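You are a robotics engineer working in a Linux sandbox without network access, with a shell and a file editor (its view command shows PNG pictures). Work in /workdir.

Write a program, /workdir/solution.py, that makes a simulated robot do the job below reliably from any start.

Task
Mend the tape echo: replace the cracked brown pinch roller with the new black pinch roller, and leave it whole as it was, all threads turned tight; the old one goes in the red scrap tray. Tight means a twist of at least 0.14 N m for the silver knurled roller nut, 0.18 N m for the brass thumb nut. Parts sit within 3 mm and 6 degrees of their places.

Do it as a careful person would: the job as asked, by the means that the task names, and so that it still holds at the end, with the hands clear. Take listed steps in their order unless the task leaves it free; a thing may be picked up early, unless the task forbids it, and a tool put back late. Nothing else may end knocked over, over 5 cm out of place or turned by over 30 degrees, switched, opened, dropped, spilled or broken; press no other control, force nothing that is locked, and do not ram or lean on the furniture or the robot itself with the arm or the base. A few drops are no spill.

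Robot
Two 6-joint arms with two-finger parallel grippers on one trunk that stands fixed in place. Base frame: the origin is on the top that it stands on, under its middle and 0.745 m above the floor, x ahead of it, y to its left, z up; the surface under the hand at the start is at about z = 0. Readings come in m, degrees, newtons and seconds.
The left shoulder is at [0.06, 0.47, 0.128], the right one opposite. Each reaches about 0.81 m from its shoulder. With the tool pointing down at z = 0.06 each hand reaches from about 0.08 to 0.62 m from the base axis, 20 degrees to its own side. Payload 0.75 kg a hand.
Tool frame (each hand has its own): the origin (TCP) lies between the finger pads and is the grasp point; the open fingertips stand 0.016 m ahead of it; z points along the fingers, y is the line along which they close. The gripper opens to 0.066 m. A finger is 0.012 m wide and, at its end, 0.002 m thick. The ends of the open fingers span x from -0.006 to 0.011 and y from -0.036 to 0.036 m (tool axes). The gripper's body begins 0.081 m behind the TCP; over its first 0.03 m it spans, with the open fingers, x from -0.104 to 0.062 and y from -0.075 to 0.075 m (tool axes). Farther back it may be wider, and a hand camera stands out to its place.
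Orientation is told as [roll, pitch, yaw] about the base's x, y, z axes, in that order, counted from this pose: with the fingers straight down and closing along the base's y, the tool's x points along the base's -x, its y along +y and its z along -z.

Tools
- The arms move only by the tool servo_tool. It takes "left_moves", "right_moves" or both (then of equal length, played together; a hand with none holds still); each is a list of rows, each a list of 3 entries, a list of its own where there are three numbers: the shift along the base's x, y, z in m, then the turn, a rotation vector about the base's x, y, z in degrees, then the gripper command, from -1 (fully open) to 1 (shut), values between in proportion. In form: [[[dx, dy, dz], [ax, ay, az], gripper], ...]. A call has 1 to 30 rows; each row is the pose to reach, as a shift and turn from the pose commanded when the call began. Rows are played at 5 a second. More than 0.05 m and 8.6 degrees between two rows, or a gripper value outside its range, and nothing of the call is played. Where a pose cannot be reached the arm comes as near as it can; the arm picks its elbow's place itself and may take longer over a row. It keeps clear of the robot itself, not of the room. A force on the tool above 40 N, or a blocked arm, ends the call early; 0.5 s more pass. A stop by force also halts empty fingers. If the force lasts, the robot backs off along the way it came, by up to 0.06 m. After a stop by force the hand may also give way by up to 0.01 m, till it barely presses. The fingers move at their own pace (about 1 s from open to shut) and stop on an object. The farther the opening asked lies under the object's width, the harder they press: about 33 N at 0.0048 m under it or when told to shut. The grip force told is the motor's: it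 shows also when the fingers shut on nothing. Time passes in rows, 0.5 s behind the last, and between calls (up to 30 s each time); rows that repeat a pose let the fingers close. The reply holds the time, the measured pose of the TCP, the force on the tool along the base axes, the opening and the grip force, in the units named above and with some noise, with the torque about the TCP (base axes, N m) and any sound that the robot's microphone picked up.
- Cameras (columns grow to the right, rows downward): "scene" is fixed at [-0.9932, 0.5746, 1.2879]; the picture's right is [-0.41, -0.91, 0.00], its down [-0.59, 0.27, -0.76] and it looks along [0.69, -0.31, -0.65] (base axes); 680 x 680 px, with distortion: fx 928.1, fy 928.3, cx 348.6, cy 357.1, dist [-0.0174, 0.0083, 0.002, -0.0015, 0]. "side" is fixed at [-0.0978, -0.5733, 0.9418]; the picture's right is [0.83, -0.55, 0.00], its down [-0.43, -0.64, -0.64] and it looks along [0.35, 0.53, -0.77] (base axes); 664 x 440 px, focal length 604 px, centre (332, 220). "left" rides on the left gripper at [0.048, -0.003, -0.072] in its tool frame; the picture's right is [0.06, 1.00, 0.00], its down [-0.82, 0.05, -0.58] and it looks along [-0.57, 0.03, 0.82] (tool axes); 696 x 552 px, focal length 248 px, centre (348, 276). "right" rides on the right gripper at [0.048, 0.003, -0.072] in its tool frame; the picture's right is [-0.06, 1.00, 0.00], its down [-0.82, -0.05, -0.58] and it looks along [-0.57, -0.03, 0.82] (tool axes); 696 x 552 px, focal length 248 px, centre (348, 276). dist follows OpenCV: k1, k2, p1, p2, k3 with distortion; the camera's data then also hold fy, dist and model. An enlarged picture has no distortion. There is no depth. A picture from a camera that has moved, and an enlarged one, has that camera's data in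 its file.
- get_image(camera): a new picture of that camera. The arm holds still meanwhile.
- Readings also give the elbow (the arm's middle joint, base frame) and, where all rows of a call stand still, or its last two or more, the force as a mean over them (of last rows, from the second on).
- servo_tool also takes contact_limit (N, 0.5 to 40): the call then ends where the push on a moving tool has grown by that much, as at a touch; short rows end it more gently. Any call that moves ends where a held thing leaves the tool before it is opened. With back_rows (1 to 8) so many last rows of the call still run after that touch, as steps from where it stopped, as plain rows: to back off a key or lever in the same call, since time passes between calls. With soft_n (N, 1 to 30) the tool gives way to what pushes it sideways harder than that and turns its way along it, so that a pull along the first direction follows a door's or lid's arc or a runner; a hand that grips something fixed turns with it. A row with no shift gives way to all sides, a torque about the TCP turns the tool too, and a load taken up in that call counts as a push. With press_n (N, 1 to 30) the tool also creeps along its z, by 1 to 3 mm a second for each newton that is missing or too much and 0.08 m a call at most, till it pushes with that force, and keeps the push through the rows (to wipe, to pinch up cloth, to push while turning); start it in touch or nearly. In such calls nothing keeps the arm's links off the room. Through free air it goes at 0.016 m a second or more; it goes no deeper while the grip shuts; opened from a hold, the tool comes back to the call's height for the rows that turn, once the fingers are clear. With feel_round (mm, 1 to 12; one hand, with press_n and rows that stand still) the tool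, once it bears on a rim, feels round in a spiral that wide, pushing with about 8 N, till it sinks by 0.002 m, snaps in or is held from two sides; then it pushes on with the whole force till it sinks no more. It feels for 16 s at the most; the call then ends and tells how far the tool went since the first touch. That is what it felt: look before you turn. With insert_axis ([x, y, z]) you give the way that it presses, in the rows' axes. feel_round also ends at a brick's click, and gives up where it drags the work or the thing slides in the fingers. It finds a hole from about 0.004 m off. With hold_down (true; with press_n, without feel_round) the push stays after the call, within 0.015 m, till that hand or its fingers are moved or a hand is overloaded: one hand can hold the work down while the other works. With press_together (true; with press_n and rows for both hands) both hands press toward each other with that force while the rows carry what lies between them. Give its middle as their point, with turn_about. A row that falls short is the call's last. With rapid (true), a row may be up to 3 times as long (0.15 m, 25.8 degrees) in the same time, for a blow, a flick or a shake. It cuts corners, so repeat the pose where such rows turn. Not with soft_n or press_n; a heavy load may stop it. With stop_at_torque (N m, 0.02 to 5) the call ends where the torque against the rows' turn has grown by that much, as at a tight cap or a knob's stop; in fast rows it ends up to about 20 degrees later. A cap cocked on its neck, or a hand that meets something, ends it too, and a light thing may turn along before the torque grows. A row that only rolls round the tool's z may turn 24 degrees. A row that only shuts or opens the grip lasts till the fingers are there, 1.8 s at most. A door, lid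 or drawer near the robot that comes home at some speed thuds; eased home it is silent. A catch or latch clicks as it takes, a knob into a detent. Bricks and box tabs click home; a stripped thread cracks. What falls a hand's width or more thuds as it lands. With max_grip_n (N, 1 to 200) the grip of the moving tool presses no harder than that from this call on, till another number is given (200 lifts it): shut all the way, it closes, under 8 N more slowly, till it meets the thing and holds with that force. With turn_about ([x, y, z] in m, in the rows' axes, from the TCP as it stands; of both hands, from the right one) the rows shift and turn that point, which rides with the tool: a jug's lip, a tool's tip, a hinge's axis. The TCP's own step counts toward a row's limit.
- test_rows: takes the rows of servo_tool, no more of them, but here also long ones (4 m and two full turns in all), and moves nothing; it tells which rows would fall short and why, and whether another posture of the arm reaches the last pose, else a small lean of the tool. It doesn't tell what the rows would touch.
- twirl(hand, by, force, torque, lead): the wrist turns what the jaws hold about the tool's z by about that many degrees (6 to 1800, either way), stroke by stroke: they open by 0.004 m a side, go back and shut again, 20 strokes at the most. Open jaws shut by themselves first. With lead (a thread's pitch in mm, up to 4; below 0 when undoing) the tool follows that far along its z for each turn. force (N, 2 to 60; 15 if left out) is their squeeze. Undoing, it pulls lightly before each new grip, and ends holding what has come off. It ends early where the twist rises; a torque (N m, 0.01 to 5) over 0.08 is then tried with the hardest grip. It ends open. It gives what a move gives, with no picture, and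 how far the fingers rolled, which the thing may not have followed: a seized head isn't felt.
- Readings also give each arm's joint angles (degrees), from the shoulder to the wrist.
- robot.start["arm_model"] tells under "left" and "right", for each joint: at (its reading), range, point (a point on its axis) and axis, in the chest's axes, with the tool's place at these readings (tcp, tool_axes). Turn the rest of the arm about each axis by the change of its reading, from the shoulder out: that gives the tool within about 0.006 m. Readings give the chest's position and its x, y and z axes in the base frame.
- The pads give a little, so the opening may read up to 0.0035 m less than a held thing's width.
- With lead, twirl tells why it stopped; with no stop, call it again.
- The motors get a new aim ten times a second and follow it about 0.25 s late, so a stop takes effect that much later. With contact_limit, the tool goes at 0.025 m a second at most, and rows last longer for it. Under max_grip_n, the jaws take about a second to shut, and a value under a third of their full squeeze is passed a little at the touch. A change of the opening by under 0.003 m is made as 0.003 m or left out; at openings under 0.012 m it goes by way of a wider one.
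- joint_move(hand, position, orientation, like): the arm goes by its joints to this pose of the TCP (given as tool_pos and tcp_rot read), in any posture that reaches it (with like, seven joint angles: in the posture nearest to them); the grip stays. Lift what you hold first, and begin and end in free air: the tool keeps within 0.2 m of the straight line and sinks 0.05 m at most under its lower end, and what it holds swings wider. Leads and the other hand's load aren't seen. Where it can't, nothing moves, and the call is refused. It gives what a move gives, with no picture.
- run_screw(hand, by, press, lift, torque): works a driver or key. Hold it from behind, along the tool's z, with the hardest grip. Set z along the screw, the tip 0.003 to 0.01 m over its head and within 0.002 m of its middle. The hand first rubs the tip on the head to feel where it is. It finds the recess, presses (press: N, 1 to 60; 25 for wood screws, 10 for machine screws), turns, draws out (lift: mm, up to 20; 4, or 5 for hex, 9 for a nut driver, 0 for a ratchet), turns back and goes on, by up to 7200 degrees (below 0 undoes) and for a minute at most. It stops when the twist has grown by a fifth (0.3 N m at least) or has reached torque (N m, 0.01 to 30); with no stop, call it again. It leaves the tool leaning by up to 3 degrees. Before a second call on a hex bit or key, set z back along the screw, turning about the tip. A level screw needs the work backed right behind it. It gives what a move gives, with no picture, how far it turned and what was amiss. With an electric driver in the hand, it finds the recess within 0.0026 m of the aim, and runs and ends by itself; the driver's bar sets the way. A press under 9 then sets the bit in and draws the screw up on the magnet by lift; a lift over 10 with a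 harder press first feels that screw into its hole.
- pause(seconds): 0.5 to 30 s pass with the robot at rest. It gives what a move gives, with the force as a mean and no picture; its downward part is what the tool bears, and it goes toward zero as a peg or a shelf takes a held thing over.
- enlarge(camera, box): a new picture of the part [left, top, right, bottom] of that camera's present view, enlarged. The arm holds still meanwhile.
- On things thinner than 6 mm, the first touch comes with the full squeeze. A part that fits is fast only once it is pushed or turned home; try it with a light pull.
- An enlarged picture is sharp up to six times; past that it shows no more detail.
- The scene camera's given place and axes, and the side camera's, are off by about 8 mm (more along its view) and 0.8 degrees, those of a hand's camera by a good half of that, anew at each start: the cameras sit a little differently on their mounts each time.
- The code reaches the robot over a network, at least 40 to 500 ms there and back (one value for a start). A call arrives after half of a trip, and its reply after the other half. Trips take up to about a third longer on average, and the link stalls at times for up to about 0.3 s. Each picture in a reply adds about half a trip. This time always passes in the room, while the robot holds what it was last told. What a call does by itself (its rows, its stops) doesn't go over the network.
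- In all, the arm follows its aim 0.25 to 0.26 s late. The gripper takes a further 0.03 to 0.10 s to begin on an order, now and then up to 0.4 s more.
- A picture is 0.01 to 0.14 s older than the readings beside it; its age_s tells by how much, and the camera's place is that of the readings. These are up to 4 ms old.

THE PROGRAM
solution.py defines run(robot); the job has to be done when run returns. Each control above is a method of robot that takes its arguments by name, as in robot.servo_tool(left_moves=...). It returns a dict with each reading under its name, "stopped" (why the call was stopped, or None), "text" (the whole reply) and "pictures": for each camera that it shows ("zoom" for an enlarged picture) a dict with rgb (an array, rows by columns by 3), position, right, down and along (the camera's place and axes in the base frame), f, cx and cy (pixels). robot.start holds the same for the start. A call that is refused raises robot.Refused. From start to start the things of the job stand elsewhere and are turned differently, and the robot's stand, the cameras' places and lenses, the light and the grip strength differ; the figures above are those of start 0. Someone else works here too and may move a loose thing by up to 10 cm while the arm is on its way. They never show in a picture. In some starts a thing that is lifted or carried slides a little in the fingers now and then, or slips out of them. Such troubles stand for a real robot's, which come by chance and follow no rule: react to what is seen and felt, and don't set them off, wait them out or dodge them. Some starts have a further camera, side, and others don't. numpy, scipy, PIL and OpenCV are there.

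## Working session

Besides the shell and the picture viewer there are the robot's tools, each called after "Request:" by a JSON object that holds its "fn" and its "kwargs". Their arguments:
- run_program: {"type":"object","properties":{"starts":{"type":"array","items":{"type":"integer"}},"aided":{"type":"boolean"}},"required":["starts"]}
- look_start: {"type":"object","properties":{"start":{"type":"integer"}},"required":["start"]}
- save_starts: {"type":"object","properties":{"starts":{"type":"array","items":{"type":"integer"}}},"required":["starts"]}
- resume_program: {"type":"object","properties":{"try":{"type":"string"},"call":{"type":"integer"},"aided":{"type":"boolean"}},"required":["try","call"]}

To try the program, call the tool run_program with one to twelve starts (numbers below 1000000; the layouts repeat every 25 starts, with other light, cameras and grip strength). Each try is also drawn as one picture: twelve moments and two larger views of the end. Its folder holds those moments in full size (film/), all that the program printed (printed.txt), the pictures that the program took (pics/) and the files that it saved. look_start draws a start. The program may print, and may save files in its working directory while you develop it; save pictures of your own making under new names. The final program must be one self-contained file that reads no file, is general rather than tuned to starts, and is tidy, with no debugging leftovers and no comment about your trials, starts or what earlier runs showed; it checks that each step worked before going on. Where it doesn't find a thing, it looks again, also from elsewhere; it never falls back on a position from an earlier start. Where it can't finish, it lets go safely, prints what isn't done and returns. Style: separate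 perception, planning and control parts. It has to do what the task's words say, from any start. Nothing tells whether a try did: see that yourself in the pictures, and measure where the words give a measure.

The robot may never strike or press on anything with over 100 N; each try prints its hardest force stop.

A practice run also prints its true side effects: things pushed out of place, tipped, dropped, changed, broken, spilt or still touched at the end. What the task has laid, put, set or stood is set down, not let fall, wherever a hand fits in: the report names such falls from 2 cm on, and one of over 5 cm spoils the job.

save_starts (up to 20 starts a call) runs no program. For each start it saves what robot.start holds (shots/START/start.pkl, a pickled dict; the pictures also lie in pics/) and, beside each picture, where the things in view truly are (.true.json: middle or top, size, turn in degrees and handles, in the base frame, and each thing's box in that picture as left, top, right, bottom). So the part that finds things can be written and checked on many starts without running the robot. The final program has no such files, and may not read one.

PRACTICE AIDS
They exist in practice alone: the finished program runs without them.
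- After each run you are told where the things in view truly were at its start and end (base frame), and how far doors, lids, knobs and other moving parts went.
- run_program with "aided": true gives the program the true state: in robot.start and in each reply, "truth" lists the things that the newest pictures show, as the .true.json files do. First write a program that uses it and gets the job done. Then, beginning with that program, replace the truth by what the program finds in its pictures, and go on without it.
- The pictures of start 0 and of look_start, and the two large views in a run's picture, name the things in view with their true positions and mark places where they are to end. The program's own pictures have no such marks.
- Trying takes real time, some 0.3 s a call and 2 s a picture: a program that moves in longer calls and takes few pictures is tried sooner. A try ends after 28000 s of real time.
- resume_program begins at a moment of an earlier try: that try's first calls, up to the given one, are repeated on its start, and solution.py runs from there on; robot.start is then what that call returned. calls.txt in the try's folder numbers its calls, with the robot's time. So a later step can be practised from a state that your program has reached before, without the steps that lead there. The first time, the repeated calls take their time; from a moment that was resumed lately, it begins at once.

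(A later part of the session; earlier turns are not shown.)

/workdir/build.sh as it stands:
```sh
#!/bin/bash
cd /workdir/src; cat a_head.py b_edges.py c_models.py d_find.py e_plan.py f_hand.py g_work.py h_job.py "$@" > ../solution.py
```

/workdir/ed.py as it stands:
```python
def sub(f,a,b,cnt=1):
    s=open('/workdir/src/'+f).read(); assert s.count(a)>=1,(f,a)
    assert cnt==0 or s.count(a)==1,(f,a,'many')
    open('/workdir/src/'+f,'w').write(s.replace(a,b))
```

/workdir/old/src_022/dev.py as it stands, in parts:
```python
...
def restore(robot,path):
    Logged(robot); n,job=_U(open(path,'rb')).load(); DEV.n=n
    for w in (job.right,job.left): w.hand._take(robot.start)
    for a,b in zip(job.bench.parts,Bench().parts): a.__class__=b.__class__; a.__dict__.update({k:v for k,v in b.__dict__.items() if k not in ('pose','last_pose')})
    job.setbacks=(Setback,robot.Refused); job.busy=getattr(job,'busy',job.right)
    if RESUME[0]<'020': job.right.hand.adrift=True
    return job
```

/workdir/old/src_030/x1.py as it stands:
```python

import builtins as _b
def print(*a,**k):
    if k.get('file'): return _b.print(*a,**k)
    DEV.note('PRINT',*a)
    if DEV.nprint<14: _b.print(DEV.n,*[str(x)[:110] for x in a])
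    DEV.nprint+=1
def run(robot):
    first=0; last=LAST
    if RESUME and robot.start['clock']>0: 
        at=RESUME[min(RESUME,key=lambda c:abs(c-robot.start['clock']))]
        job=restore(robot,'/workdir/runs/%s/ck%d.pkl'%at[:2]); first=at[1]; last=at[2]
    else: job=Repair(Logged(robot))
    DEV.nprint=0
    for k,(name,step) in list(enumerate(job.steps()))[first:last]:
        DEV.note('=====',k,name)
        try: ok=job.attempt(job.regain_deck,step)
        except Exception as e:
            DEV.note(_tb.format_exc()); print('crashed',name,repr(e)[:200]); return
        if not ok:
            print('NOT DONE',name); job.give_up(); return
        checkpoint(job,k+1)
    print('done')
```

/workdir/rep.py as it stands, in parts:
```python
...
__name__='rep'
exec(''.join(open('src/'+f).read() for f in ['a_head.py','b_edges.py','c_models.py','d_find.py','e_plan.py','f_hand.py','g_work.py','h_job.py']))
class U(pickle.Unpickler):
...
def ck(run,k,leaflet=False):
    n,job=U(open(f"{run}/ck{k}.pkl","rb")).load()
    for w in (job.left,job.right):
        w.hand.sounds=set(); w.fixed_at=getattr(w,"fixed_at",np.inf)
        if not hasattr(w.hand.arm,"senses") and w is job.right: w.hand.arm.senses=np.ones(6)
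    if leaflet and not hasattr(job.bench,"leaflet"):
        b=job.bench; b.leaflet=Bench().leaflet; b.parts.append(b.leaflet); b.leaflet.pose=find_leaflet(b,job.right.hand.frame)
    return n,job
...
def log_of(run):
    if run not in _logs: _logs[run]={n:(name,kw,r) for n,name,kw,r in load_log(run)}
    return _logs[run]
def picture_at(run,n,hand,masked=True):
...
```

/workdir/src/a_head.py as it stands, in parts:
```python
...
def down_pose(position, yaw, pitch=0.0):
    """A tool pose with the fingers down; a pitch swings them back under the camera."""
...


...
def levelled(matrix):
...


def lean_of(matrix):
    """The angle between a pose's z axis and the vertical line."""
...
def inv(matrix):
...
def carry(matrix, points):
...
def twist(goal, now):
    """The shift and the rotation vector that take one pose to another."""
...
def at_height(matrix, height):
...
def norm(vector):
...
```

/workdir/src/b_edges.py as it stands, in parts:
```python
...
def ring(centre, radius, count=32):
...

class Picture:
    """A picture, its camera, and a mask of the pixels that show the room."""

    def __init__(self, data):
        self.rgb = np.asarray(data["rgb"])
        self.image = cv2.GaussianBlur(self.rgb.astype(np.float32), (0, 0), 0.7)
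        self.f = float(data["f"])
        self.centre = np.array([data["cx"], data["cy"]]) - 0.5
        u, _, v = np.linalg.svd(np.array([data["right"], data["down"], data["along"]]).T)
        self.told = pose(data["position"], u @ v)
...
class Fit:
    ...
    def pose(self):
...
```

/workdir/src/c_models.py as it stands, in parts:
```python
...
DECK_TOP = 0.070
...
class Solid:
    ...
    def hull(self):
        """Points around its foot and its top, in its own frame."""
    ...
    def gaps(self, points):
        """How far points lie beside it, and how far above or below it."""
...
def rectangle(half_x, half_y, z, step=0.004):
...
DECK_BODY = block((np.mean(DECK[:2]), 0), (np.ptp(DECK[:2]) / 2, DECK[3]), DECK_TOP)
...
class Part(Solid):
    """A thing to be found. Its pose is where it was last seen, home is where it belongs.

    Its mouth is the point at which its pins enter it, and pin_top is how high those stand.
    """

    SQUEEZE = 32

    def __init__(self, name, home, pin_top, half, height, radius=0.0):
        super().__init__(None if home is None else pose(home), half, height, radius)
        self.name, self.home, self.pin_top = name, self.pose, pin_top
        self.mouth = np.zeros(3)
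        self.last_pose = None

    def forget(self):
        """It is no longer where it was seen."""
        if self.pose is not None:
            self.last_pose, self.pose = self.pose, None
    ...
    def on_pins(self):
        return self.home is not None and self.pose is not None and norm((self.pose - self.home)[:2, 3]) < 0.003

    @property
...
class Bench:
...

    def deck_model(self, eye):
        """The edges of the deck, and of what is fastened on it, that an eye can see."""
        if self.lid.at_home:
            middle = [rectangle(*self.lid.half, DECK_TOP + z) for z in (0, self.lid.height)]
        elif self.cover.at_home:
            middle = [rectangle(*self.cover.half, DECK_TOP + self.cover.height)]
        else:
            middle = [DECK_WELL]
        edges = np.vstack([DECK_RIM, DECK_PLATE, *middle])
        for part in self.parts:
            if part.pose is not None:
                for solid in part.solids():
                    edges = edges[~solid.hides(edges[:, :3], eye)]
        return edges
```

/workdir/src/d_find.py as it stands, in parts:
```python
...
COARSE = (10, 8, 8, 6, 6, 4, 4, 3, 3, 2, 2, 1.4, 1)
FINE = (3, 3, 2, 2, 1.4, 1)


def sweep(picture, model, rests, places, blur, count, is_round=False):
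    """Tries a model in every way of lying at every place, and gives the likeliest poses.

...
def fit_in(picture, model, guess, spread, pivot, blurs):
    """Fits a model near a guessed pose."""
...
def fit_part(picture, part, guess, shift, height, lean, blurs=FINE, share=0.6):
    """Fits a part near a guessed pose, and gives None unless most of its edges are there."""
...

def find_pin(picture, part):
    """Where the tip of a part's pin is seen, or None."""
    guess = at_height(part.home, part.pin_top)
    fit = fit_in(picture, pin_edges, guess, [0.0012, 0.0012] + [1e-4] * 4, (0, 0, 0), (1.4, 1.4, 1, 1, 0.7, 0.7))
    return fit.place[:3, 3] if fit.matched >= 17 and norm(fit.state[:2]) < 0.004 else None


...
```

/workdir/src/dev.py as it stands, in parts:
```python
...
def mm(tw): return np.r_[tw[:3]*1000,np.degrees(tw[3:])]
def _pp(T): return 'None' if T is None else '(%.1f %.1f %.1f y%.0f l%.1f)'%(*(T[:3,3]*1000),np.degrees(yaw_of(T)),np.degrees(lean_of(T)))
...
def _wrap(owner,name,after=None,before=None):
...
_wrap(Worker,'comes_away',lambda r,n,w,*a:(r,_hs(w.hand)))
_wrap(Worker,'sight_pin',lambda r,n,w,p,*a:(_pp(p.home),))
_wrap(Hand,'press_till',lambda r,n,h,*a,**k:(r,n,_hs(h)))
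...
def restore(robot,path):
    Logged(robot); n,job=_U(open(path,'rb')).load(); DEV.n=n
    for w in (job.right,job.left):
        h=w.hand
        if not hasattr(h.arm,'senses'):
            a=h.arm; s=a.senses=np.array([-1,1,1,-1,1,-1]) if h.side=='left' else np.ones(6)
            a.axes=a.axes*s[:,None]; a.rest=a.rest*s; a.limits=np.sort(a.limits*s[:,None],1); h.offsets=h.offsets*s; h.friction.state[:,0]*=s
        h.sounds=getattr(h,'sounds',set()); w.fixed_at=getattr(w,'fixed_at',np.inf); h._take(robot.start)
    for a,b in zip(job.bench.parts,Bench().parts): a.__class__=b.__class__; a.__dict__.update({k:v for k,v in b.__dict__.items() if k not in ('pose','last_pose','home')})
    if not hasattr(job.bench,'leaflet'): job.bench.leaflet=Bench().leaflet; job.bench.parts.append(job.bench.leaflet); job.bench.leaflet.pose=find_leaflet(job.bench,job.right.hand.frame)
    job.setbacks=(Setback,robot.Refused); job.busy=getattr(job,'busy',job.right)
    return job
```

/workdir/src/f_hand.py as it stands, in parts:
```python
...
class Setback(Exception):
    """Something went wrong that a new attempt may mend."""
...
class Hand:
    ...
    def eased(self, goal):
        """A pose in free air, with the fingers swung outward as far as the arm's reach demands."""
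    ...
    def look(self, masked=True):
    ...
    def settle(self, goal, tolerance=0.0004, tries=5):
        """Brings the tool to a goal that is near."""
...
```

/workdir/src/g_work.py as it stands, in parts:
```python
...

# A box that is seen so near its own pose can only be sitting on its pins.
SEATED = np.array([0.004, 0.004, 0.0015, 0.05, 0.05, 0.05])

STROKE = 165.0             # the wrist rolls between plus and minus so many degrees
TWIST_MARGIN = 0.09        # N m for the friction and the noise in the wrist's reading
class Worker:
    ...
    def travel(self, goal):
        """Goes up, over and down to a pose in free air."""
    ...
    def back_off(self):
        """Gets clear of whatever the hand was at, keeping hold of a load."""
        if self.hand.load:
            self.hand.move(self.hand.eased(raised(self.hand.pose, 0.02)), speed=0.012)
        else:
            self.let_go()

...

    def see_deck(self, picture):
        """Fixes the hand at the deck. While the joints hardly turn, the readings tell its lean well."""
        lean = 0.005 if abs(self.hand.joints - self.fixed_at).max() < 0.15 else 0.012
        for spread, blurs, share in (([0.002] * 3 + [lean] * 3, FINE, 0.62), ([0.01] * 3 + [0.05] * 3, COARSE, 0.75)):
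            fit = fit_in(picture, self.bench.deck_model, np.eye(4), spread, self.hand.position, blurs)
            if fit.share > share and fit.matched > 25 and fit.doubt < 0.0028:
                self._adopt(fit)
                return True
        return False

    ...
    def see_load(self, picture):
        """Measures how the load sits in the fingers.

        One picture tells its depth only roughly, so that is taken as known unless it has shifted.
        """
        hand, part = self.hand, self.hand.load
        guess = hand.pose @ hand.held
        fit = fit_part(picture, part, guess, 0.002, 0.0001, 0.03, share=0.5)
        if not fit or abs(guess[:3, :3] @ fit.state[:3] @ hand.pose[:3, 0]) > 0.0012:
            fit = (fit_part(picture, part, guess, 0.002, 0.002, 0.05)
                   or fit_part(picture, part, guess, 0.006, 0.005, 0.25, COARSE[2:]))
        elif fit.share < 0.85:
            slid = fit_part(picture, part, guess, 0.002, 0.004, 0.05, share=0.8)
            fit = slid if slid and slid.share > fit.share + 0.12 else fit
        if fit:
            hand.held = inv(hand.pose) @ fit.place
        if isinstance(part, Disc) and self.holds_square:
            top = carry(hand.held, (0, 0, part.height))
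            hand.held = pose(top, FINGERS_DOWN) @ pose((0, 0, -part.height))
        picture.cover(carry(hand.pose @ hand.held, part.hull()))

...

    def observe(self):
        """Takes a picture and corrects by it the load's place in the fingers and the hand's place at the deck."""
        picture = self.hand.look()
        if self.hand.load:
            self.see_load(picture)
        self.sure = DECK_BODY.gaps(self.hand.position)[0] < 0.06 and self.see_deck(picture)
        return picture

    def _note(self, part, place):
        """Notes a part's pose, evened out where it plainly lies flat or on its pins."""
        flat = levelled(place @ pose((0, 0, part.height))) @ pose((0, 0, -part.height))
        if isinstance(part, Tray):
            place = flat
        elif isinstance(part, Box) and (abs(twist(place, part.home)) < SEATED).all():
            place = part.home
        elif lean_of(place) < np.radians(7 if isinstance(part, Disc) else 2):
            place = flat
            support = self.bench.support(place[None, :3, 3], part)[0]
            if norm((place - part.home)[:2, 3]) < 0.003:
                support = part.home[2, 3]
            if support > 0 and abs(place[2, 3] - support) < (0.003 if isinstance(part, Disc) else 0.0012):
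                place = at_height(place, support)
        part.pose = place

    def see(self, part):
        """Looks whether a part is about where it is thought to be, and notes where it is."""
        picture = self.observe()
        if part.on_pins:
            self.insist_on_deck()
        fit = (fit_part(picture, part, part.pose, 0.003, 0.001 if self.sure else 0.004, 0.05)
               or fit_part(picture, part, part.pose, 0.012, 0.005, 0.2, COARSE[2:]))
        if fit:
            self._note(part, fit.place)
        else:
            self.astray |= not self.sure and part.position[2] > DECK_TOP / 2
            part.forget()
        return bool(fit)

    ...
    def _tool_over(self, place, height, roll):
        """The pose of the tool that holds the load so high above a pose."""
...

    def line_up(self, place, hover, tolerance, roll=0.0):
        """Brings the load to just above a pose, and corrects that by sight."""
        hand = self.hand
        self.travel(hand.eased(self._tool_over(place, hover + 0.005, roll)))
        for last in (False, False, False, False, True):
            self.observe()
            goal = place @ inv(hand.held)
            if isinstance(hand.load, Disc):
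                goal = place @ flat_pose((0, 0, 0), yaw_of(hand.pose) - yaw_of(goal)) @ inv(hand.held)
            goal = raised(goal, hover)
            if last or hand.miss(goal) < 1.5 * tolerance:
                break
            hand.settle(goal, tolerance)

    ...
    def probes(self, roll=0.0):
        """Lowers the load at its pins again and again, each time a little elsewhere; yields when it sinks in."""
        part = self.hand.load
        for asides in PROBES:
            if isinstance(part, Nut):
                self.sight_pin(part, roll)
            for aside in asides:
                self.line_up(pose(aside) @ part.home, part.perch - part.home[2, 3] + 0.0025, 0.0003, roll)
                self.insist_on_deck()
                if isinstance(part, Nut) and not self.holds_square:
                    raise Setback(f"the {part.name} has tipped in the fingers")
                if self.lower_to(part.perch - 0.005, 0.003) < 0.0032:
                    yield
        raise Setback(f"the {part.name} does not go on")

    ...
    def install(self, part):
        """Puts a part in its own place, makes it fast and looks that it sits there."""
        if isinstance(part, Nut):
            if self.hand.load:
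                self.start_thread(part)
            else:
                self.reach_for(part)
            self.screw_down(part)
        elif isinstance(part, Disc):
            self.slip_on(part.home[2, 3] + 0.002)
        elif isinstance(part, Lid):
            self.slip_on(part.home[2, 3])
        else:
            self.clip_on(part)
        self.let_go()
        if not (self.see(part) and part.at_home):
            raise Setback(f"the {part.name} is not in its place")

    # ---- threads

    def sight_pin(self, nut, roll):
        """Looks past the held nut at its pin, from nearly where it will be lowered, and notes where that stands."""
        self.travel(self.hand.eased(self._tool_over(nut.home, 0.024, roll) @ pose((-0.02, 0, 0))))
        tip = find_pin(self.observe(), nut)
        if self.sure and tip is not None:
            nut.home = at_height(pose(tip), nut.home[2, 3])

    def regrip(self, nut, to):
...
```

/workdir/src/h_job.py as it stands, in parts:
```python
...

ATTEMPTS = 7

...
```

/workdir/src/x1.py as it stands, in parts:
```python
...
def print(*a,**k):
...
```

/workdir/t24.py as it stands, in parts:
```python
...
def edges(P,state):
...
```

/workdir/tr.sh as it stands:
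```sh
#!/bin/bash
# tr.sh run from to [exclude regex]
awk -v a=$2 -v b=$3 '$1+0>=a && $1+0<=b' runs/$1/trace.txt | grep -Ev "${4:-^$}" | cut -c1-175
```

```bash
cd /workdir && python3 - <<'E'
from ed import sub
sub('g_work.py','''        if not fit or abs(guess[:3, :3] @ fit.state[:3] @ hand.pose[:3, 0]) > 0.0012:
            fit = (fit_part(picture, part, guess, 0.002, 0.002, 0.05)
                   or fit_part(picture, part, guess, 0.006, 0.005, 0.25, COARSE[2:]))
        elif fit.share < 0.85:
            slid = fit_part(picture, part, guess, 0.002, 0.004, 0.05, share=0.8)
            fit = slid if slid and slid.share > fit.share + 0.12 else fit
        if fit:
            hand.held = inv(hand.pose) @ fit.place
''','''        steady = fit and abs(guess[:3, :3] @ fit.state[:3] @ hand.pose[:3, 0]) < 0.0012
        offers = [(fit, 0.12)] if steady else []
        if not steady or fit.share < 0.85:
            offers += [(fit_part(picture, part, guess, 0.002, 0.003, 0.05), 0.03),
                       (fit_part(picture, part, guess, 0.006, 0.005, 0.25, COARSE[2:]), 0)]
        offers = [(fit.share + bonus, fit.place) for fit, bonus in offers if fit and norm(fit.state[:2]) < 0.012]
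        if offers:
            hand.held = inv(hand.pose) @ max(offers, key=lambda offer: offer[0])[1]
''')
# --- the lid as it really sits
sub('c_models.py','''    def deck_model(self, eye):
        """The edges of the deck, and of what is fastened on it, that an eye can see."""
        if self.lid.at_home:
            middle = [rectangle(*self.lid.half, DECK_TOP + z) for z in (0, self.lid.height)]
''','''    def deck_model(self, eye, bare=False):
        """The edges that an eye can see of the deck and, unless it is taken bare, of what is fastened on it."""
        if bare:
            middle = []
        elif self.lid.at_home:
            middle = [carry_edges(self.lid.pose, rectangle(*self.lid.half, z)) for z in (0, self.lid.height)]
''')
sub('b_edges.py','''class Picture:
''','''def carry_edges(matrix, edges):
    return np.hstack([carry(matrix, edges[:, :3]), edges[:, 3:] @ matrix[:3, :3].T])


class Picture:
''')
sub('d_find.py','''def find_pin(picture, part):''','''def find_play(picture, bench, pivot):
    """The pose of the lid, which sits on its studs with some play, as seen against the bare deck."""
    deck = fit_in(picture, partial(bench.deck_model, bare=True), np.eye(4), [0.002] * 3 + [0.012] * 3, pivot, FINE)
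    if deck.share > 0.62:
        picture.camera = inv(deck.pose)
    lid = fit_in(picture, bench.lid.model, bench.lid.home, [0.002, 0.002, 1e-4, 1e-4, 1e-4, 0.02], (0, 0, 0), FINE)
    return lid.place if lid.share > 0.6 and norm(lid.state[:2]) < 0.003 else bench.lid.home


def find_pin(picture, part):''')
sub('g_work.py','''            raise Setback(f"the {part.name} is not in its place")
''','''            raise Setback(f"the {part.name} is not in its place")
        if isinstance(part, Lid):
            part.pose = find_play(self.hand.look(), self.bench, self.hand.position)
''')
sub('c_models.py','''        return self.home is not None and self.pose is not None and norm((self.pose - self.home)[:2, 3]) < 0.003
''','''        return self.home is not None and self.pose is not None and norm((self.pose - self.home)[:2, 3]) < 0.005
''')
# --- landmarks: the pin and the nut
sub('g_work.py','''    def see_deck(self, picture):''','''    def _adopt_landmark(self, seen, true):
        """Corrects the hand's place by a point that was seen aside from where it is."""
        self.hand.frame = pose(true - seen) @ self.hand.frame

    def see_deck(self, picture):''')
sub('g_work.py','''        """Looks past the held nut at its pin, from nearly where it will be lowered, and notes where that stands."""
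        self.travel(self.hand.eased(self._tool_over(nut.home, 0.024, roll) @ pose((-0.02, 0, 0))))
        tip = find_pin(self.observe(), nut)
        if self.sure and tip is not None:
            nut.home = at_height(pose(tip), nut.home[2, 3])
''','''        """Looks past the held nut at its pin, from nearly where it will be lowered; gives whether that was seen."""
        self.travel(self.hand.eased(self._tool_over(nut.home, 0.024, roll) @ pose((-0.02, 0, 0))))
        tip = find_pin(self.observe(), nut)
        if self.sure and tip is not None:
            self._adopt_landmark(tip, at_height(nut.home, nut.pin_top)[:3, 3])
        return self.sure and tip is not None
''')
sub('g_work.py','''        self.observe()
        hand.settle(down_pose(nut.position''','''        fit = fit_part(hand.look(), nut, nut.pose, 0.003, 0.003, 0.02, share=0.68)
        if fit:
            self._adopt_landmark(fit.place[:3, 3], nut.position)
        hand.settle(down_pose(nut.position''')
sub('g_work.py','''    def line_up(self, place, hover, tolerance, roll=0.0):
        """Brings the load to just above a pose, and corrects that by sight."""
''','''    def line_up(self, place, hover, tolerance, roll=0.0, by_deck=True):
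        """Brings the load to just above a pose, and corrects that by sight."""
''')
sub('g_work.py','''            self.observe()
            goal = place @ inv(hand.held)''','''            self.observe(by_deck)
            goal = place @ inv(hand.held)''')
sub('g_work.py','''    def observe(self):
''','''    def observe(self, by_deck=True):
''')
sub('g_work.py','''        self.sure = DECK_BODY.gaps(self.hand.position)[0] < 0.06 and self.see_deck(picture)
''','''        if by_deck:
            self.sure = DECK_BODY.gaps(self.hand.position)[0] < 0.06 and self.see_deck(picture)
''')
sub('g_work.py','''            if isinstance(part, Nut):
                self.sight_pin(part, roll)
            for aside in asides:
                self.line_up(pose(aside) @ part.home, part.perch - part.home[2, 3] + 0.0025, 0.0003, roll)
''','''            sighted = isinstance(part, Nut) and self.sight_pin(part, roll)
            for aside in asides:
                self.line_up(pose(aside) @ part.home, part.perch - part.home[2, 3] + 0.0025, 0.0003, roll, not sighted)
''')
# --- a disc that is seen a little under its support
sub('g_work.py','''            place = flat
            support = self.bench.support(place[None, :3, 3], part)[0]
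            if norm((place - part.home)[:2, 3]) < 0.003:
                support = part.home[2, 3]
            if support > 0 and abs(place[2, 3] - support) < (0.003 if isinstance(part, Disc) else 0.0012):
                place = at_height(place, support)
        part.pose = place
''','''            place = flat
            on_pins = norm((place - part.home)[:2, 3]) < Part.ASIDE
            support = part.home[2, 3] if on_pins else self.bench.support(place[None, :3, 3], part)[0]
            sunk = support - place[2, 3]
            if support > 0 and abs(sunk) < (0.003 if isinstance(part, Disc) else 0.0012):
                place = at_height(place, support)
            elif support > 0 and 0 < sunk < 0.012:
                sight = carry(self.hand.pose, self.hand.mount[:3, 3]) - carry(place, (0, 0, part.height))
                place = pose(sight * sunk / sight[2]) @ place
        part.pose = place
''')
sub('c_models.py','''    SQUEEZE = 32

    def __init__(self, name, home, pin_top, half, height, radius=0.0):''','''    SQUEEZE = 32
    ASIDE = 0.005          # seen no farther from its home, it can only be on its pins

    def __init__(self, name, home, pin_top, half, height, radius=0.0):''')
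sub('c_models.py','''        return self.home is not None and self.pose is not None and norm((self.pose - self.home)[:2, 3]) < 0.005
''','''        return self.home is not None and self.pose is not None and norm((self.pose - self.home)[:2, 3]) < self.ASIDE
''')
sub('g_work.py','''        """Gets clear of whatever the hand was at, keeping hold of a load."""
''','''        """Gets clear of whatever the hand was at, keeping hold of a load."""
        self.hand.adrift = True
''')
E
grep -n "nut.home\|\.home =" src/*.py | grep -v dev.py
```

```text
src/g_work.py:405:        self.travel(self.hand.eased(self._tool_over(nut.home, 0.024, roll) @ pose((-0.02, 0, 0))))
src/g_work.py:408:            self._adopt_landmark(tip, at_height(nut.home, nut.pin_top)[:3, 3])
src/g_work.py:478:                nut.pose = nut.home
```

```bash
cd /workdir && python3 - <<'E'
from ed import sub
sub('g_work.py','''            elif support > 0 and 0 < sunk < 0.012:
''','''            elif support > 0 and 0 < sunk < 0.012 and not on_pins:
''')
sub('dev.py','''_wrap(Worker,'sight_pin',lambda r,n,w,p,*a:(_pp(p.home),))''','''_wrap(Worker,'sight_pin',lambda r,n,w,p,*a:(r,))
_wrap(Worker,'_adopt_landmark',lambda r,n,w,s,t:((s-t)*1e3,))
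_wrap(None,'find_play',lambda T,n,*a:(_pp(T),))''')
sub('dev.py',"('pose','last_pose','home')","('pose','last_pose')")
E
cat > t79.py <<'E'
from rep import *
import glob,os
for run in sorted(glob.glob('runs/030_*')):
    if not os.path.exists(run+'/ck15.pkl'): continue
    n,j=ck(run,15); L=log_of(run); h=j.right.hand; b=j.bench
    k=max(k for k in range(n-5,n+1) if L[k][0]=='get_image'); p=picture_at(run,k,h)
    T=find_play(p,b,h.position); print(run[5:],mm(twist(T,b.lid.home)))
E
python3 t79.py; grep -h "CHECKPOINT 1[0-6]" runs/030_start{28,35,43}/trace.txt; awk 'length>120' src/[a-h]_*.py
```

```text
030_start26 [ 0.9  1.  -0.2  0.  -0.   0.2]
030_start27 [ 0.6 -0.6 -0.1  0.   0.   0.4]
030_start28 [ 0.9  1.  -0.2  0.  -0.  -0.1]
030_start29 [ 1.  -0.8 -0.3  0.  -0.   0. ]
030_start30 [ 0.6  0.9 -0.2  0.  -0.   0. ]
030_start31 [ 0.8 -0.1 -0.3  0.  -0.   0. ]
030_start34 [ 0.9  1.  -0.2  0.  -0.  -0.2]
030_start35 [ 0.4  0.8 -0.3  0.  -0.   0.5]
030_start37 [-0.6 -0.3 -0.1  0.   0.   0.2]
030_start39 [ 0.1 -0.2 -0.2  0.  -0.   0.2]
030_start41 [-0.5  0.  -0.2  0.  -0.  -0.1]
374 811s  CHECKPOINT 10
429 910s  CHECKPOINT 11
456 957s  CHECKPOINT 12
546 1141s  CHECKPOINT 13
610 1249s  CHECKPOINT 14
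639 1306s  CHECKPOINT 15
719 1470s  CHECKPOINT 16
378 802s  CHECKPOINT 10
415 868s  CHECKPOINT 11
451 929s  CHECKPOINT 12
536 1100s  CHECKPOINT 13
577 1171s  CHECKPOINT 14
606 1224s  CHECKPOINT 15
353 732s  CHECKPOINT 10
PROBES = [np.vstack([np.zeros((2, 3)), ring((0, 0, 0), aside, 3)[:, :3]]) for aside in (0.0013, -0.0013, 0.0025, -0.0025)]
```

```bash
cd /workdir && python3 - <<'E'
from ed import sub
sub('d_find.py','''    return lid.place if lid.share > 0.6 and norm(lid.state[:2]) < 0.003 else bench.lid.home
''','''    found = lid.share > 0.6 and norm(lid.state[:2]) < 0.003
    return at_height(levelled(lid.place), DECK_TOP) if found else bench.lid.home
''')
sub('g_work.py','''PROBES = [np.vstack([np.zeros((2, 3)), ring((0, 0, 0), aside, 3)[:, :3]]) for aside in (0.0013, -0.0013, 0.0025, -0.0025)]
''','''PROBES = [np.vstack([np.zeros((2, 3)), ring((0, 0, 0), aside, 3)[:, :3]])
          for aside in (0.0013, -0.0013, 0.0025, -0.0025)]
''')
E
cat > src/res.py <<'E'
RESUME={1249:('030_start28',14,None),1224:('030_start35',15,None),732:('030_start43',10,11)}
VERBOSE=True
LAST=None
ATTEMPTS=5
E
./build.sh dev.py res.py x1.py && python3 -c "import solution"
```

```text
(no output)
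```

Request:
{"fn": "resume_program", "kwargs": {"try": "030_start35", "call": 606}}

```text
start 35: the program ran to its end; ended at 1630 s after 205 calls; force stops 0; side effects: none; picture: runs/031_start35/film.png
truly, at the start (base frame, m): tape echo deck middle [0.324, -0.221, 0.069], turned -110.0 degrees; new black pinch roller middle [0.243, -0.501, 0.015], turned 119.0 degrees; green deck lid middle [0.347, -0.229, 0.109], turned -110.0 degrees; brass thumb nut middle [0.373, -0.158, 0.13], turned -110.0 degrees; brass thumb nut middle [0.32, -0.3, 0.131], turned -110.0 degrees; echo scrap top [0.23, 0.077, 0.004], turned -105.0 degrees; yellow tour t-shirt middle [0.357, 0.436, 0.031], its own corners (two of the hem, then the upper outer ends) [[0.368, 0.404, 0.009], [0.375, 0.43, 0.001], [0.443, 0.494, 0.001], [0.257, 0.408, 0.002]], the middle of its top edge [0.34, 0.479, 0.002], 21% lying open; spare part board middle [0.245, -0.449, 0.009], turned -75.0 degrees; tape echo leaflet middle [0.571, -0.393, 0.133], turned -89.0 degrees
truly, at the end (base frame, m): tape echo deck middle [0.324, -0.22, 0.069], turned -110.0 degrees; new black pinch roller middle [0.338, -0.252, 0.081], turned -175.0 degrees; green deck lid middle [0.348, -0.228, 0.109], turned -110.0 degrees; brass thumb nut middle [0.373, -0.157, 0.13], turned -86.0 degrees; brass thumb nut middle [0.321, -0.3, 0.131], turned -61.0 degrees; cracked brown pinch roller middle [0.232, 0.075, 0.011], turned -90.0 degrees; echo scrap top [0.231, 0.077, 0.004], turned -105.0 degrees; yellow tour t-shirt middle [0.357, 0.436, 0.031], its own corners (two of the hem, then the upper outer ends) [[0.368, 0.404, 0.009], [0.375, 0.43, 0.001], [0.443, 0.494, 0.001], [0.257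, 0.408, 0.002]], the middle of its top edge [0.34, 0.479, 0.002], 21% lying open; spare part board middle [0.245, -0.449, 0.009], turned -75.0 degrees; tape echo leaflet middle [0.571, -0.393, 0.133], turned -89.0 degrees
620 Setback: the right brass thumb nut slipped out of the fingers
716 Setback: the left brass thumb nut slipped out of the fingers
722 Setback: the right hand has no way to take the left brass thumb nut
727 Setback: the right hand has no way to take the left brass thumb nut
811 done
```

```bash
cd /workdir && ./tr.sh 031_start35 606 750 'nudge|roll|grip|stroke' | head -150
```

```text
606 1224s  ===== 15 fit the right brass thumb nut
606 1224s  >reach_for right brass thumb nut
607 1229s   travel 1 (-86.6 -109.8 138.0 y66 l0.0) miss 2.1
608 1229s   fit_in deck [-0.9 -1.5 -0.4 0.2 -0.5 -0.2] m225 s0.91 d0.4
608 1229s   fit_in right brass thumb nut [0.0 0.2 -0.6 1.2 -0.3 -0.0] m74 s0.94 d0.5
608 1229s   _note right brass thumb nut (-86.8 -109.6 70.0 y66 l0.0)
610 1234s   settle 2 [0.6 -0.1 0.2 -0.3 -0.3 0.1]
611 1234s   fit_in deck [-0.3 0.0 -0.3 -0.0 -0.4 -0.0] m201 s0.96 d0.2
611 1234s   fit_in right brass thumb nut [0.2 -0.1 -0.7 1.2 0.7 -0.0] m78 s0.94 d0.4
611 1234s   _note right brass thumb nut (-86.6 -109.5 70.0 y66 l0.0)
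613 1238s   settle 2 [0.2 -0.0 -1.4 -0.3 -0.6 0.0]
615 1242s   advance 2 of 15.4 left 0.3 r (-86.1 -109.1 88.3 y66 l0.5) F[1, 2, 0] Mz0.01 w40.0 g0
618 1246s  travel 2 (-85.9 -109.3 108.2 y66 l0.6) miss 0.7
619 1246s  fit_in right brass thumb nut [0.1 -0.6 -0.0 1.2 1.8 0.0] m59 s0.91 d0.1
619 1246s  see_load held (0.4 -0.1 18.3 y-0 l0.0)
619 1246s  fit_in deck [0.1 -0.1 0.1 -0.1 0.0 -0.1] m181 s0.98 d0.3
619 1246s  >start_thread right brass thumb nut
620 1250s   <servo_tool> STOP stopped in row 8 (right hand): the held thing left the tool; the commanded pose is now the measured one 
620 1250s  PRINT Setback: the right brass thumb nut slipped out of the fingers
622 1253s  >search right brass thumb nut
624 1256s   travel 2 (-70.2 -75.4 221.1 y65 l8.5) miss 1.2
625 1256s   fit_in deck [1.6 1.2 0.3 -0.1 0.6 0.1] m237 s0.92 d0.5
626 1256s   fit_in right brass thumb nut [0.5 0.9 -5.4 -0.8 3.6 -0.0] m68 s1.00 d0.8
626 1256s   _note right brass thumb nut (-85.8 -106.6 70.0 y0 l0.0)
626 1256s  >reach_for right brass thumb nut
627 1261s   travel 1 (-85.8 -106.6 138.0 y60 l0.0) miss 1.1
628 1261s   fit_in deck [-0.7 -0.4 0.1 -0.1 -0.4 0.0] m223 s0.90 d0.4
628 1261s   fit_in right brass thumb nut [-0.2 0.4 -1.0 0.3 0.2 0.0] m74 s0.94 d0.6
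628 1261s   _note right brass thumb nut (-86.0 -106.2 70.0 y0 l0.0)
629 1264s   settle 1 [0.7 0.4 0.4 0.1 0.2 -0.1]
630 1264s   fit_in deck [-0.3 -0.1 -0.7 0.1 -0.3 -0.2] m181 s0.98 d0.2
630 1264s   fit_in right brass thumb nut [0.5 0.2 -1.1 -0.1 1.4 0.0] m79 s0.96 d0.4
630 1264s   _note right brass thumb nut (-85.6 -106.0 70.0 y0 l0.0)
631 1266s   settle 1 [-0.3 -0.5 -1.3 -0.1 0.2 0.1]
633 1270s   advance 2 of 15.3 left -0.8 r (-85.0 -105.3 87.1 y60 l0.2) F[1, 1, 1] Mz0.01 w40.0 g0
636 1275s   settle 3 [0.3 -0.4 0.8 0.1 -0.4 0.2]
639 1280s  travel 2 (-85.6 -105.5 107.4 y60 l0.3) miss 0.7
640 1280s  fit_in right brass thumb nut [-0.4 -0.1 -0.0 -1.7 1.3 0.0] m63 s0.97 d0.1
640 1280s  see_load held (0.6 -0.1 17.5 y-0 l0.0)
640 1280s  fit_in deck [-0.2 -0.2 0.3 -0.1 -0.1 0.1] m141 s0.97 d0.3
640 1280s  >start_thread right brass thumb nut
643 1291s   travel 3 (-17.8 -86.4 169.5 y-150 l0.0) miss 1.0
644 1291s   fit_in right brass thumb nut [0.3 0.0 -0.0 -0.1 1.8 0.0] m46 s0.71 d0.2
644 1291s   fit_in right brass thumb nut [0.7 -0.4 -1.9 2.6 -0.9 -0.0] m57 s0.89 d0.4
644 1291s   fit_in right brass thumb nut [0.8 -0.4 -1.9 3.1 -0.8 -0.0] m59 s0.92 d0.4
644 1291s   see_load held (-0.2 -0.5 19.4 y-0 l0.0)
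644 1291s   fit_in deck [2.6 2.1 -1.4 0.2 1.1 0.7] m110 s0.85 d0.3
644 1291s   fit_in deck [-0.8 -1.5 0.0 0.0 -0.0 0.0] m20 s1.00 d0.2
644 1291s   _adopt_landmark [-0.8 -1.5 0.0]
644 1291s   sight_pin True
645 1294s   travel 1 (0.4 -76.3 167.4 y-150 l0.0) miss 1.5
646 1294s   fit_in right brass thumb nut [-0.1 0.4 -0.0 0.5 -1.6 -0.0] m59 s0.94 d0.1
646 1294s   see_load held (-0.0 -0.1 19.4 y-0 l0.0)
651 1302s   settle 5 [-0.2 -0.3 -0.1 -0.2 0.2 0.1]
652 1302s   fit_in right brass thumb nut [0.0 -0.0 -0.0 0.7 -1.6 -0.0] m58 s0.92 d0.1
652 1302s   see_load held (-0.0 -0.2 19.4 y-0 l0.0)
652 1302s   line_up 8 load (0.1 -75.7 140.1 y-150 l0.3)
656 1310s   advance 4 of 7.6 left 0.4 r (-0.4 -75.7 152.3 y-150 l1.3) F[1, 0, -2] Mz-0.04 w26.2 g33
656 1310s   lower_to 132.5: load (-0.8 -76.0 132.9 y-150 l1.3)
657 1312s   bear_down r (0.5 -76.1 150.0 y-150 l1.8) F[-2, -2, 1] Mz-0.02 w26.0 g33
661 1322s   comes_away False r (-0.1 -76.1 148.9 y-113 l1.9) F[3, 2, -2] Mz-0.02 w25.7 g33
661 1322s  >screw_down right brass thumb nut
663 1326s   fit_in right brass thumb nut [-0.1 -0.4 -1.5 0.1 1.0 0.0] m74 s0.89 d0.3
663 1326s   _adopt_landmark [-0.3 -0.3 -1.5]
666 1332s   settle 3 [1.1 -0.5 0.3 -0.2 -0.2 0.1]
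668 1335s   bear_down r (-0.1 -76.4 148.3 y-144 l0.2) F[-4, -3, 4] Mz0.00 w26.2 g19
671 1343s   fit_in right brass thumb nut [0.2 -0.5 0.0 -0.0 1.0 0.0] m77 s0.94 d0.3
671 1343s   _adopt_landmark [0.0 -0.5 0.0]
672 1345s   settle 1 [-0.1 0.3 -1.0 -0.0 0.2 -0.5]
674 1348s   bear_down r (-0.2 -76.3 148.6 y-143 l0.2) F[-1, -2, 5] Mz0.00 w26.6 g19
677 1357s   fit_in right brass thumb nut [-0.1 -0.1 0.1 -0.0 1.1 0.0] m74 s0.89 d0.3
677 1357s   _adopt_landmark [-0.3 -0.1 0.1]
681 1367s   fit_in right brass thumb nut [0.4 0.4 -0.1 0.3 1.0 -0.0] m78 s0.94 d0.3
681 1367s   _adopt_landmark [0.3 0.4 -0.1]
685 1378s   fit_in right brass thumb nut [0.1 0.2 0.4 0.4 0.8 0.0] m74 s0.93 d0.3
685 1378s   _adopt_landmark [-0.0 0.3 0.4]
686 1380s   settle 1 [-0.2 0.1 1.4 -0.0 -0.2 -0.6]
690 1394s   fit_in right brass thumb nut [0.4 -0.4 -0.3 0.3 1.0 -0.0] m77 s0.94 d0.3
690 1394s   _adopt_landmark [0.3 -0.3 -0.3]
692 1402s   <servo_tool> STOP stopped in row 20 (right hand): the torque grew by the amount asked; the commanded pose is now the measured one 
692 1402s   >tighten right brass thumb nut
701 1412s  fit_in deck [-0.5 1.2 2.0 -0.1 -0.1 -0.3] m192 s0.82 d0.3
701 1412s  fit_in right brass thumb nut [-0.5 -1.8 -1.0 0.5 1.9 0.0] m81 s1.00 d0.5
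701 1412s  _note right brass thumb nut (-0.5 -77.8 125.0 y-0 l0.0)
702 1414s  CHECKPOINT 16
702 1414s  ===== 16 fit the left brass thumb nut
702 1414s  >reach_for left brass thumb nut
704 1418s   travel 2 (-80.8 -59.2 138.0 y2 l0.0) miss 1.4
705 1418s   fit_in deck [0.3 -0.3 -0.3 0.3 -0.0 -0.3] m163 s0.89 d0.3
705 1418s   fit_in left brass thumb nut [0.3 -0.8 -0.6 0.0 0.8 -0.0] m76 s0.94 d0.5
705 1418s   _note left brass thumb nut (-80.5 -60.1 70.0 y2 l0.0)
708 1424s   settle 3 [-0.1 0.3 -0.8 0.2 -0.1 0.1]
709 1424s   fit_in deck [-0.1 0.5 -0.3 -0.1 -0.0 -0.1] m107 s0.85 d0.3
709 1424s   fit_in left brass thumb nut [0.1 0.1 -0.6 -0.1 0.1 0.0] m69 s0.84 d0.4
709 1424s   _note left brass thumb nut (-80.5 -60.0 70.0 y2 l0.0)
711 1429s   settle 2 [0.5 -0.1 -1.1 -0.2 -0.4 -0.0]
713 1432s   advance 2 of 15.1 left -0.8 r (-80.5 -60.4 87.2 y2 l0.4) F[0, 0, -1] Mz-0.02 w39.6 g0
716 1437s  <servo_tool> STOP stopped in row 4 (right hand): the held thing left the tool; the commanded pose is now the measured one 
716 1437s  PRINT Setback: the left brass thumb nut slipped out of the fingers
718 1441s  >search left brass thumb nut
720 1446s   travel 2 (-66.6 -24.1 221.1 y68 l8.5) miss 1.1
721 1446s   fit_in deck [0.9 0.5 0.2 -0.3 -0.1 0.3] m255 s0.94 d0.4
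722 1446s   fit_in left brass thumb nut [-0.2 0.7 -5.8 14.9 19.5 0.0] m60 s0.88 d0.8
722 1446s   _note left brass thumb nut (-80.1 -63.0 66.2 y-1 l7.8)
722 1446s  >reach_for left brass thumb nut
722 1446s  PRINT Setback: the right hand has no way to take the left brass thumb nut
723 1450s  >search left brass thumb nut
725 1453s   travel 2 (-66.1 -27.3 221.1 y67 l8.5) miss 1.2
726 1453s   fit_in deck [-0.2 -0.0 0.1 0.1 -0.0 -0.1] m292 s0.95 d0.3
727 1453s   fit_in left brass thumb nut [-0.6 -0.7 -5.5 -14.7 19.8 -0.0] m61 s0.90 d0.9
727 1453s   _note left brass thumb nut (-80.1 -60.5 66.3 y1 l7.9)
727 1453s  >reach_for left brass thumb nut
727 1453s  PRINT Setback: the right hand has no way to take the left brass thumb nut
728 1458s  >search left brass thumb nut
730 1461s   travel 2 (-66.3 -24.6 221.1 y68 l8.5) miss 0.8
731 1461s   fit_in deck [-0.5 -0.1 -0.1 -0.0 -0.1 0.1] m293 s0.96 d0.4
732 1461s   fit_in left brass thumb nut [1.7 -1.2 -4.3 -4.9 0.9 -0.0] m59 s0.87 d0.8
732 1461s   _note left brass thumb nut (-80.6 -61.7 70.0 y0 l0.0)
732 1461s  >reach_for left brass thumb nut
733 1467s   travel 1 (-80.6 -61.7 138.0 y0 l0.0) miss 1.5
734 1467s   fit_in deck [-0.9 0.3 -0.0 0.2 0.4 -0.3] m183 s0.94 d0.3
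734 1467s   fit_in left brass thumb nut [0.3 -0.5 -0.7 0.6 0.1 -0.0] m74 s0.93 d0.5
734 1467s   _note left brass thumb nut (-80.3 -62.3 70.0 y0 l0.0)
735 1470s   settle 1 [-0.0 -0.6 -0.5 -0.0 0.1 -0.3]
736 1470s   fit_in deck [0.1 0.0 -0.3 -0.3 -0.1 -0.0] m110 s0.86 d0.2
736 1470s   fit_in left brass thumb nut [0.0 0.3 -0.6 1.1 -0.8 -0.0] m79 s0.98 d0.4
736 1470s   _note left brass thumb nut (-80.3 -62.0 70.0 y0 l0.0)
739 1477s   advance 3 of 15.8 left 0.9 r (-80.3 -62.2 88.9 y0 l0.5) F[-1, -1, -1] Mz0.01 w40.0 g0
742 1482s  travel 2 (-80.4 -62.1 109.0 y0 l0.5) miss 0.8
743 1482s  fit_in left brass thumb nut [0.0 -0.2 -0.0 0.7 1.7 0.0] m61 s0.94 d0.2
743 1482s  see_load held (-0.1 -0.2 19.0 y-0 l0.0)
743 1482s  fit_in deck [0.0 -0.8 -0.2 0.6 0.0 0.0] m102 s0.98 d0.3
743 1482s  >start_thread left brass thumb nut
746 1495s   travel 3 (-17.2 65.9 171.0 y-150 l0.0) miss 1.5
747 1495s   fit_in left brass thumb nut [0.1 0.1 -0.0 0.5 2.4 -0.0] m57 s0.88 d0.1
747 1495s   see_load held (-0.2 -0.1 19.0 y-0 l0.0)
747 1495s   fit_in deck [1.2 1.3 -1.2 -0.1 0.3 0.5] m168 s0.97 d0.2
747 1495s   fit_in deck [-0.3 -1.3 0.0 -0.0 0.0 -0.0] m20 s1.00 d0.2
747 1495s   _adopt_landmark [-0.3 -1.3 0.0]
747 1495s   sight_pin True
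748 1497s   travel 1 (0.2 76.1 167.0 y-150 l0.0) miss 1.2
749 1497s   fit_in left brass thumb nut [-0.0 -0.2 -0.0 -0.2 2.8 -0.0] m60 s0.92 d0.1
749 1497s   see_load held (-0.2 -0.3 19.1 y-0 l0.0)
```

```bash
cd /workdir && python3 - <<'E'
from ed import sub
s=open('src/g_work.py').read()
a=s.index('    def _note(self, part, place):'); b=s.index('    def see(self, part):')
new='''    def _note(self, part, place):
        part.pose = evened_out(part, place, self.bench, carry(self.hand.pose, self.hand.mount[:3, 3]))

'''
open('src/g_work.py','w').write(s[:a]+new+s[b:])
sub('g_work.py','''# A box that is seen so near its own pose can only be sitting on its pins.
SEATED = np.array([0.004, 0.004, 0.0015, 0.05, 0.05, 0.05])

''','')
sub('d_find.py','''FINE = (3, 3, 2, 2, 1.4, 1)
''','''FINE = (3, 3, 2, 2, 1.4, 1)

# A box that is seen so near its own pose can only be sitting on its pins.
SEATED = np.array([0.004, 0.004, 0.0015, 0.05, 0.05, 0.05])
''')
sub('d_find.py','''def find_play(picture, bench, pivot):''','''def evened_out(part, place, bench, eye):
    """A pose at which a part was seen, corrected where it plainly lies flat, on its pins or on a broad surface."""
    flat = levelled(place @ pose((0, 0, part.height))) @ pose((0, 0, -part.height))
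    if isinstance(part, Tray):
        return flat
    if isinstance(part, Box) and (abs(twist(place, part.home)) < SEATED).all():
        return part.home
    lies_flat = lean_of(place) < np.radians(7 if isinstance(part, Disc) else 2)
    place = flat if lies_flat else place
    on_pins = norm((place - part.home)[:2, 3]) < part.ASIDE
    support = part.home[2, 3] if on_pins else bench.support(place[None, :3, 3], part)[0]
    sunk = support - carry(place, part.hull())[:, 2].min()
    if support > 0 and lies_flat and abs(sunk) < (0.003 if isinstance(part, Disc) else 0.0012):
        return at_height(place, support)
    if support > 0 and isinstance(part, Disc) and not on_pins and 0 < sunk < 0.012 and lean_of(place) < np.radians(15):
        sight = eye - carry(place, (0, 0, part.height))
        return pose(sight * sunk / sight[2]) @ place
    return place


def find_play(picture, bench, pivot):''')
sub('h_job.py','ATTEMPTS = 7','ATTEMPTS = 9')
E
./tr.sh 031_start35 750 815 'nudge|roll|grip|stroke' | head -60;  grep -h "Mz" runs/031_start35/trace.txt | grep -B0 "roll" | tail -8
```

```text
753 1505s   settle 4 [0.2 -0.2 -0.2 -0.1 -0.3 0.1]
754 1505s   fit_in left brass thumb nut [0.0 0.1 -0.0 -0.5 2.8 0.0] m57 s0.88 d0.2
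754 1505s   see_load held (-0.2 -0.2 19.1 y-0 l0.0)
754 1505s   line_up 7 load (-0.2 76.1 140.2 y-150 l0.3)
758 1512s   advance 4 of 7.7 left 1.0 r (0.5 76.0 152.6 y-150 l1.1) F[3, 3, 1] Mz-0.04 w25.7 g33
758 1512s   lower_to 132.5: load (-0.0 75.7 133.5 y-150 l1.1)
759 1514s   bear_down r (0.7 76.1 152.6 y-150 l1.0) F[1, 1, 10] Mz0.00 w25.7 g32
763 1522s   comes_away False r (0.3 76.4 151.1 y-101 l1.0) F[3, 2, 5] Mz-0.04 w25.7 g33
763 1522s  >screw_down left brass thumb nut
765 1527s   fit_in left brass thumb nut [0.1 0.2 1.3 -0.6 0.2 -0.0] m78 s0.95 d0.3
765 1527s   _adopt_landmark [0.1 0.1 1.3]
767 1530s   bear_down r (0.5 76.0 150.4 y-132 l1.1) F[0, 0, 9] Mz0.01 w26.2 g19
770 1539s   fit_in left brass thumb nut [0.1 -0.5 -0.3 0.0 1.0 -0.0] m79 s0.95 d0.3
770 1539s   _adopt_landmark [-0.1 -0.4 -0.3]
773 1544s   settle 3 [0.0 -0.1 -0.9 -0.2 -0.1 -0.1]
775 1548s   bear_down r (0.1 75.9 148.5 y-133 l0.2) F[-1, 0, 7] Mz-0.04 w26.2 g18
778 1556s   fit_in left brass thumb nut [-0.0 0.4 0.2 -0.2 0.5 0.0] m73 s0.89 d0.3
778 1556s   _adopt_landmark [-0.1 0.4 0.2]
780 1560s   settle 2 [0.1 -0.5 -1.5 -0.9 0.1 0.0]
784 1569s   fit_in left brass thumb nut [0.5 -0.2 -0.1 0.1 0.8 -0.0] m79 s0.96 d0.3
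784 1569s   _adopt_landmark [0.3 -0.1 -0.1]
785 1572s   settle 1 [0.3 -0.3 -0.9 -0.5 0.0 -0.9]
789 1582s   fit_in left brass thumb nut [-0.1 0.2 0.1 -0.4 0.3 -0.0] m79 s0.96 d0.3
789 1582s   _adopt_landmark [-0.2 0.1 0.1]
793 1597s   fit_in left brass thumb nut [0.8 -0.3 -0.2 0.1 0.6 0.0] m76 s0.95 d0.3
793 1597s   _adopt_landmark [0.7 -0.3 -0.2]
796 1603s   settle 3 [0.2 -0.2 -1.4 -0.5 0.1 0.0]
798 1611s   <servo_tool> STOP stopped in row 24 (right hand): the torque grew by the amount asked; the commanded pose is now the measured one 
798 1611s   >tighten left brass thumb nut
807 1622s  fit_in deck [-1.3 0.8 -0.5 -0.3 -0.1 -0.2] m284 s0.96 d0.2
807 1622s  fit_in left brass thumb nut [0.2 -0.8 0.1 1.0 0.8 -0.0] m74 s0.91 d0.5
807 1622s  _note left brass thumb nut (0.2 75.2 125.0 y-0 l0.0)
808 1624s  CHECKPOINT 17
808 1624s  ===== 17 take the hands away
810 1628s  travel 2 (30.2 -232.8 297.8 y19 l0.7) miss 0.5
811 1629s  CHECKPOINT 18
811 1629s  PRINT done
--
798 1611s   roll q6 90.6 lead -0.0 r (-1.0 75.9 144.6 y-27 l0.4) F[2, 0, 0] Mz-0.28 w26.2 g20
--
800 1614s    roll q6 90.1 lead 1.7 r (-0.9 75.9 144.6 y-27 l0.5) F[0, 1, 4] Mz0.02 w25.7 g32
801 1615s    roll q6 90.9 lead 2.1 r (-1.1 75.9 144.6 y-28 l0.4) F[2, 1, 4] Mz0.19 w25.7 g32
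802 1616s    roll q6 91.7 lead 2.5 r (-1.1 75.9 144.6 y-28 l0.4) F[2, 1, 2] Mz0.23 w25.7 g32
803 1617s    roll q6 92.6 lead 2.8 r (-1.3 76.0 144.5 y-29 l0.4) F[2, 2, 3] Mz0.25 w25.7 g32
804 1618s    roll q6 93.8 lead 2.8 r (-1.5 76.1 144.5 y-31 l0.4) F[2, 2, 2] Mz0.32 w25.7 g32
```

```bash
cd /workdir && sed -i 's/^ATTEMPTS=5/ATTEMPTS=7/' src/res.py && ./build.sh dev.py res.py x1.py && python3 -c "import solution" && awk 'length>120' src/[a-h]_*.py
```

```text
(no output)
```

Request:
{"fn": "resume_program", "kwargs": {"try": "030_start43", "call": 353}}

```text
start 43: the program ran to its end; ended at 794 s after 36 calls; force stops 0; side effects: none; picture: runs/032_start43/film.png
truly, at the start (base frame, m): tape echo deck middle [0.189, -0.179, 0.069], turned -65.0 degrees; new black pinch roller middle [0.19, -0.421, 0.017], turned -145.0 degrees; green deck lid middle [0.211, -0.169, 0.109], turned -65.0 degrees; brass thumb nut middle [0.178, -0.1, 0.13], turned -65.0 degrees; brass thumb nut middle [0.243, -0.238, 0.131], turned -65.0 degrees; echo scrap top [0.205, 0.122, 0.004], turned -109.0 degrees; tape echo leaflet middle [0.553, -0.421, 0.133], turned -101.0 degrees; yellow tour t-shirt middle [0.357, 0.486, 0.031], its own corners (two of the hem, then the upper outer ends) [[0.368, 0.454, 0.009], [0.375, 0.48, 0.001], [0.443, 0.544, 0.001], [0.257, 0.458, 0.002]], the middle of its top edge [0.34, 0.529, 0.002], 21% lying open; spare part board middle [0.231, -0.403, 0.009], turned -88.0 degrees
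truly, at the end (base frame, m): tape echo deck middle [0.189, -0.179, 0.069], turned -65.0 degrees; new black pinch roller middle [0.221, -0.19, 0.081], turned -79.0 degrees; white spacer collar middle [0.235, -0.127, 0.075], turned -111.0 degrees; green deck lid middle [0.361, -0.097, 0.039], turned -65.0 degrees; silver knurled roller nut middle [0.28, -0.218, 0.076], turned -161.0 degrees; black head cover middle [0.356, -0.363, 0.023], turned -65.0 degrees; brass thumb nut middle [0.159, -0.259, 0.076], turned 109.0 degrees; brass thumb nut middle [0.182, -0.303, 0.076], turned -156.0 degrees; cracked brown pinch roller middle [0.206, 0.123, 0.011], turned -95.0 degrees; echo scrap top [0.205, 0.122, 0.004], turned -109.0 degrees; spare part board middle [0.231, -0.403, 0.009], turned -88.0 degrees; yellow tour t-shirt middle [0.357, 0.486, 0.031], its own corners (two of the hem, then the upper outer ends) [[0.368, 0.454, 0.009], [0.375, 0.48, 0.001], [0.443, 0.544, 0.001], [0.257, 0.458, 0.002]], the middle of its top edge [0.34, 0.529, 0.002], 21% lying open; red scrap tray middle [0.205, 0.122, 0.015], turned -109.0 degrees; tape echo leaflet middle [0.553, -0.421, 0.133], turned -101.0 degrees
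389 done
```

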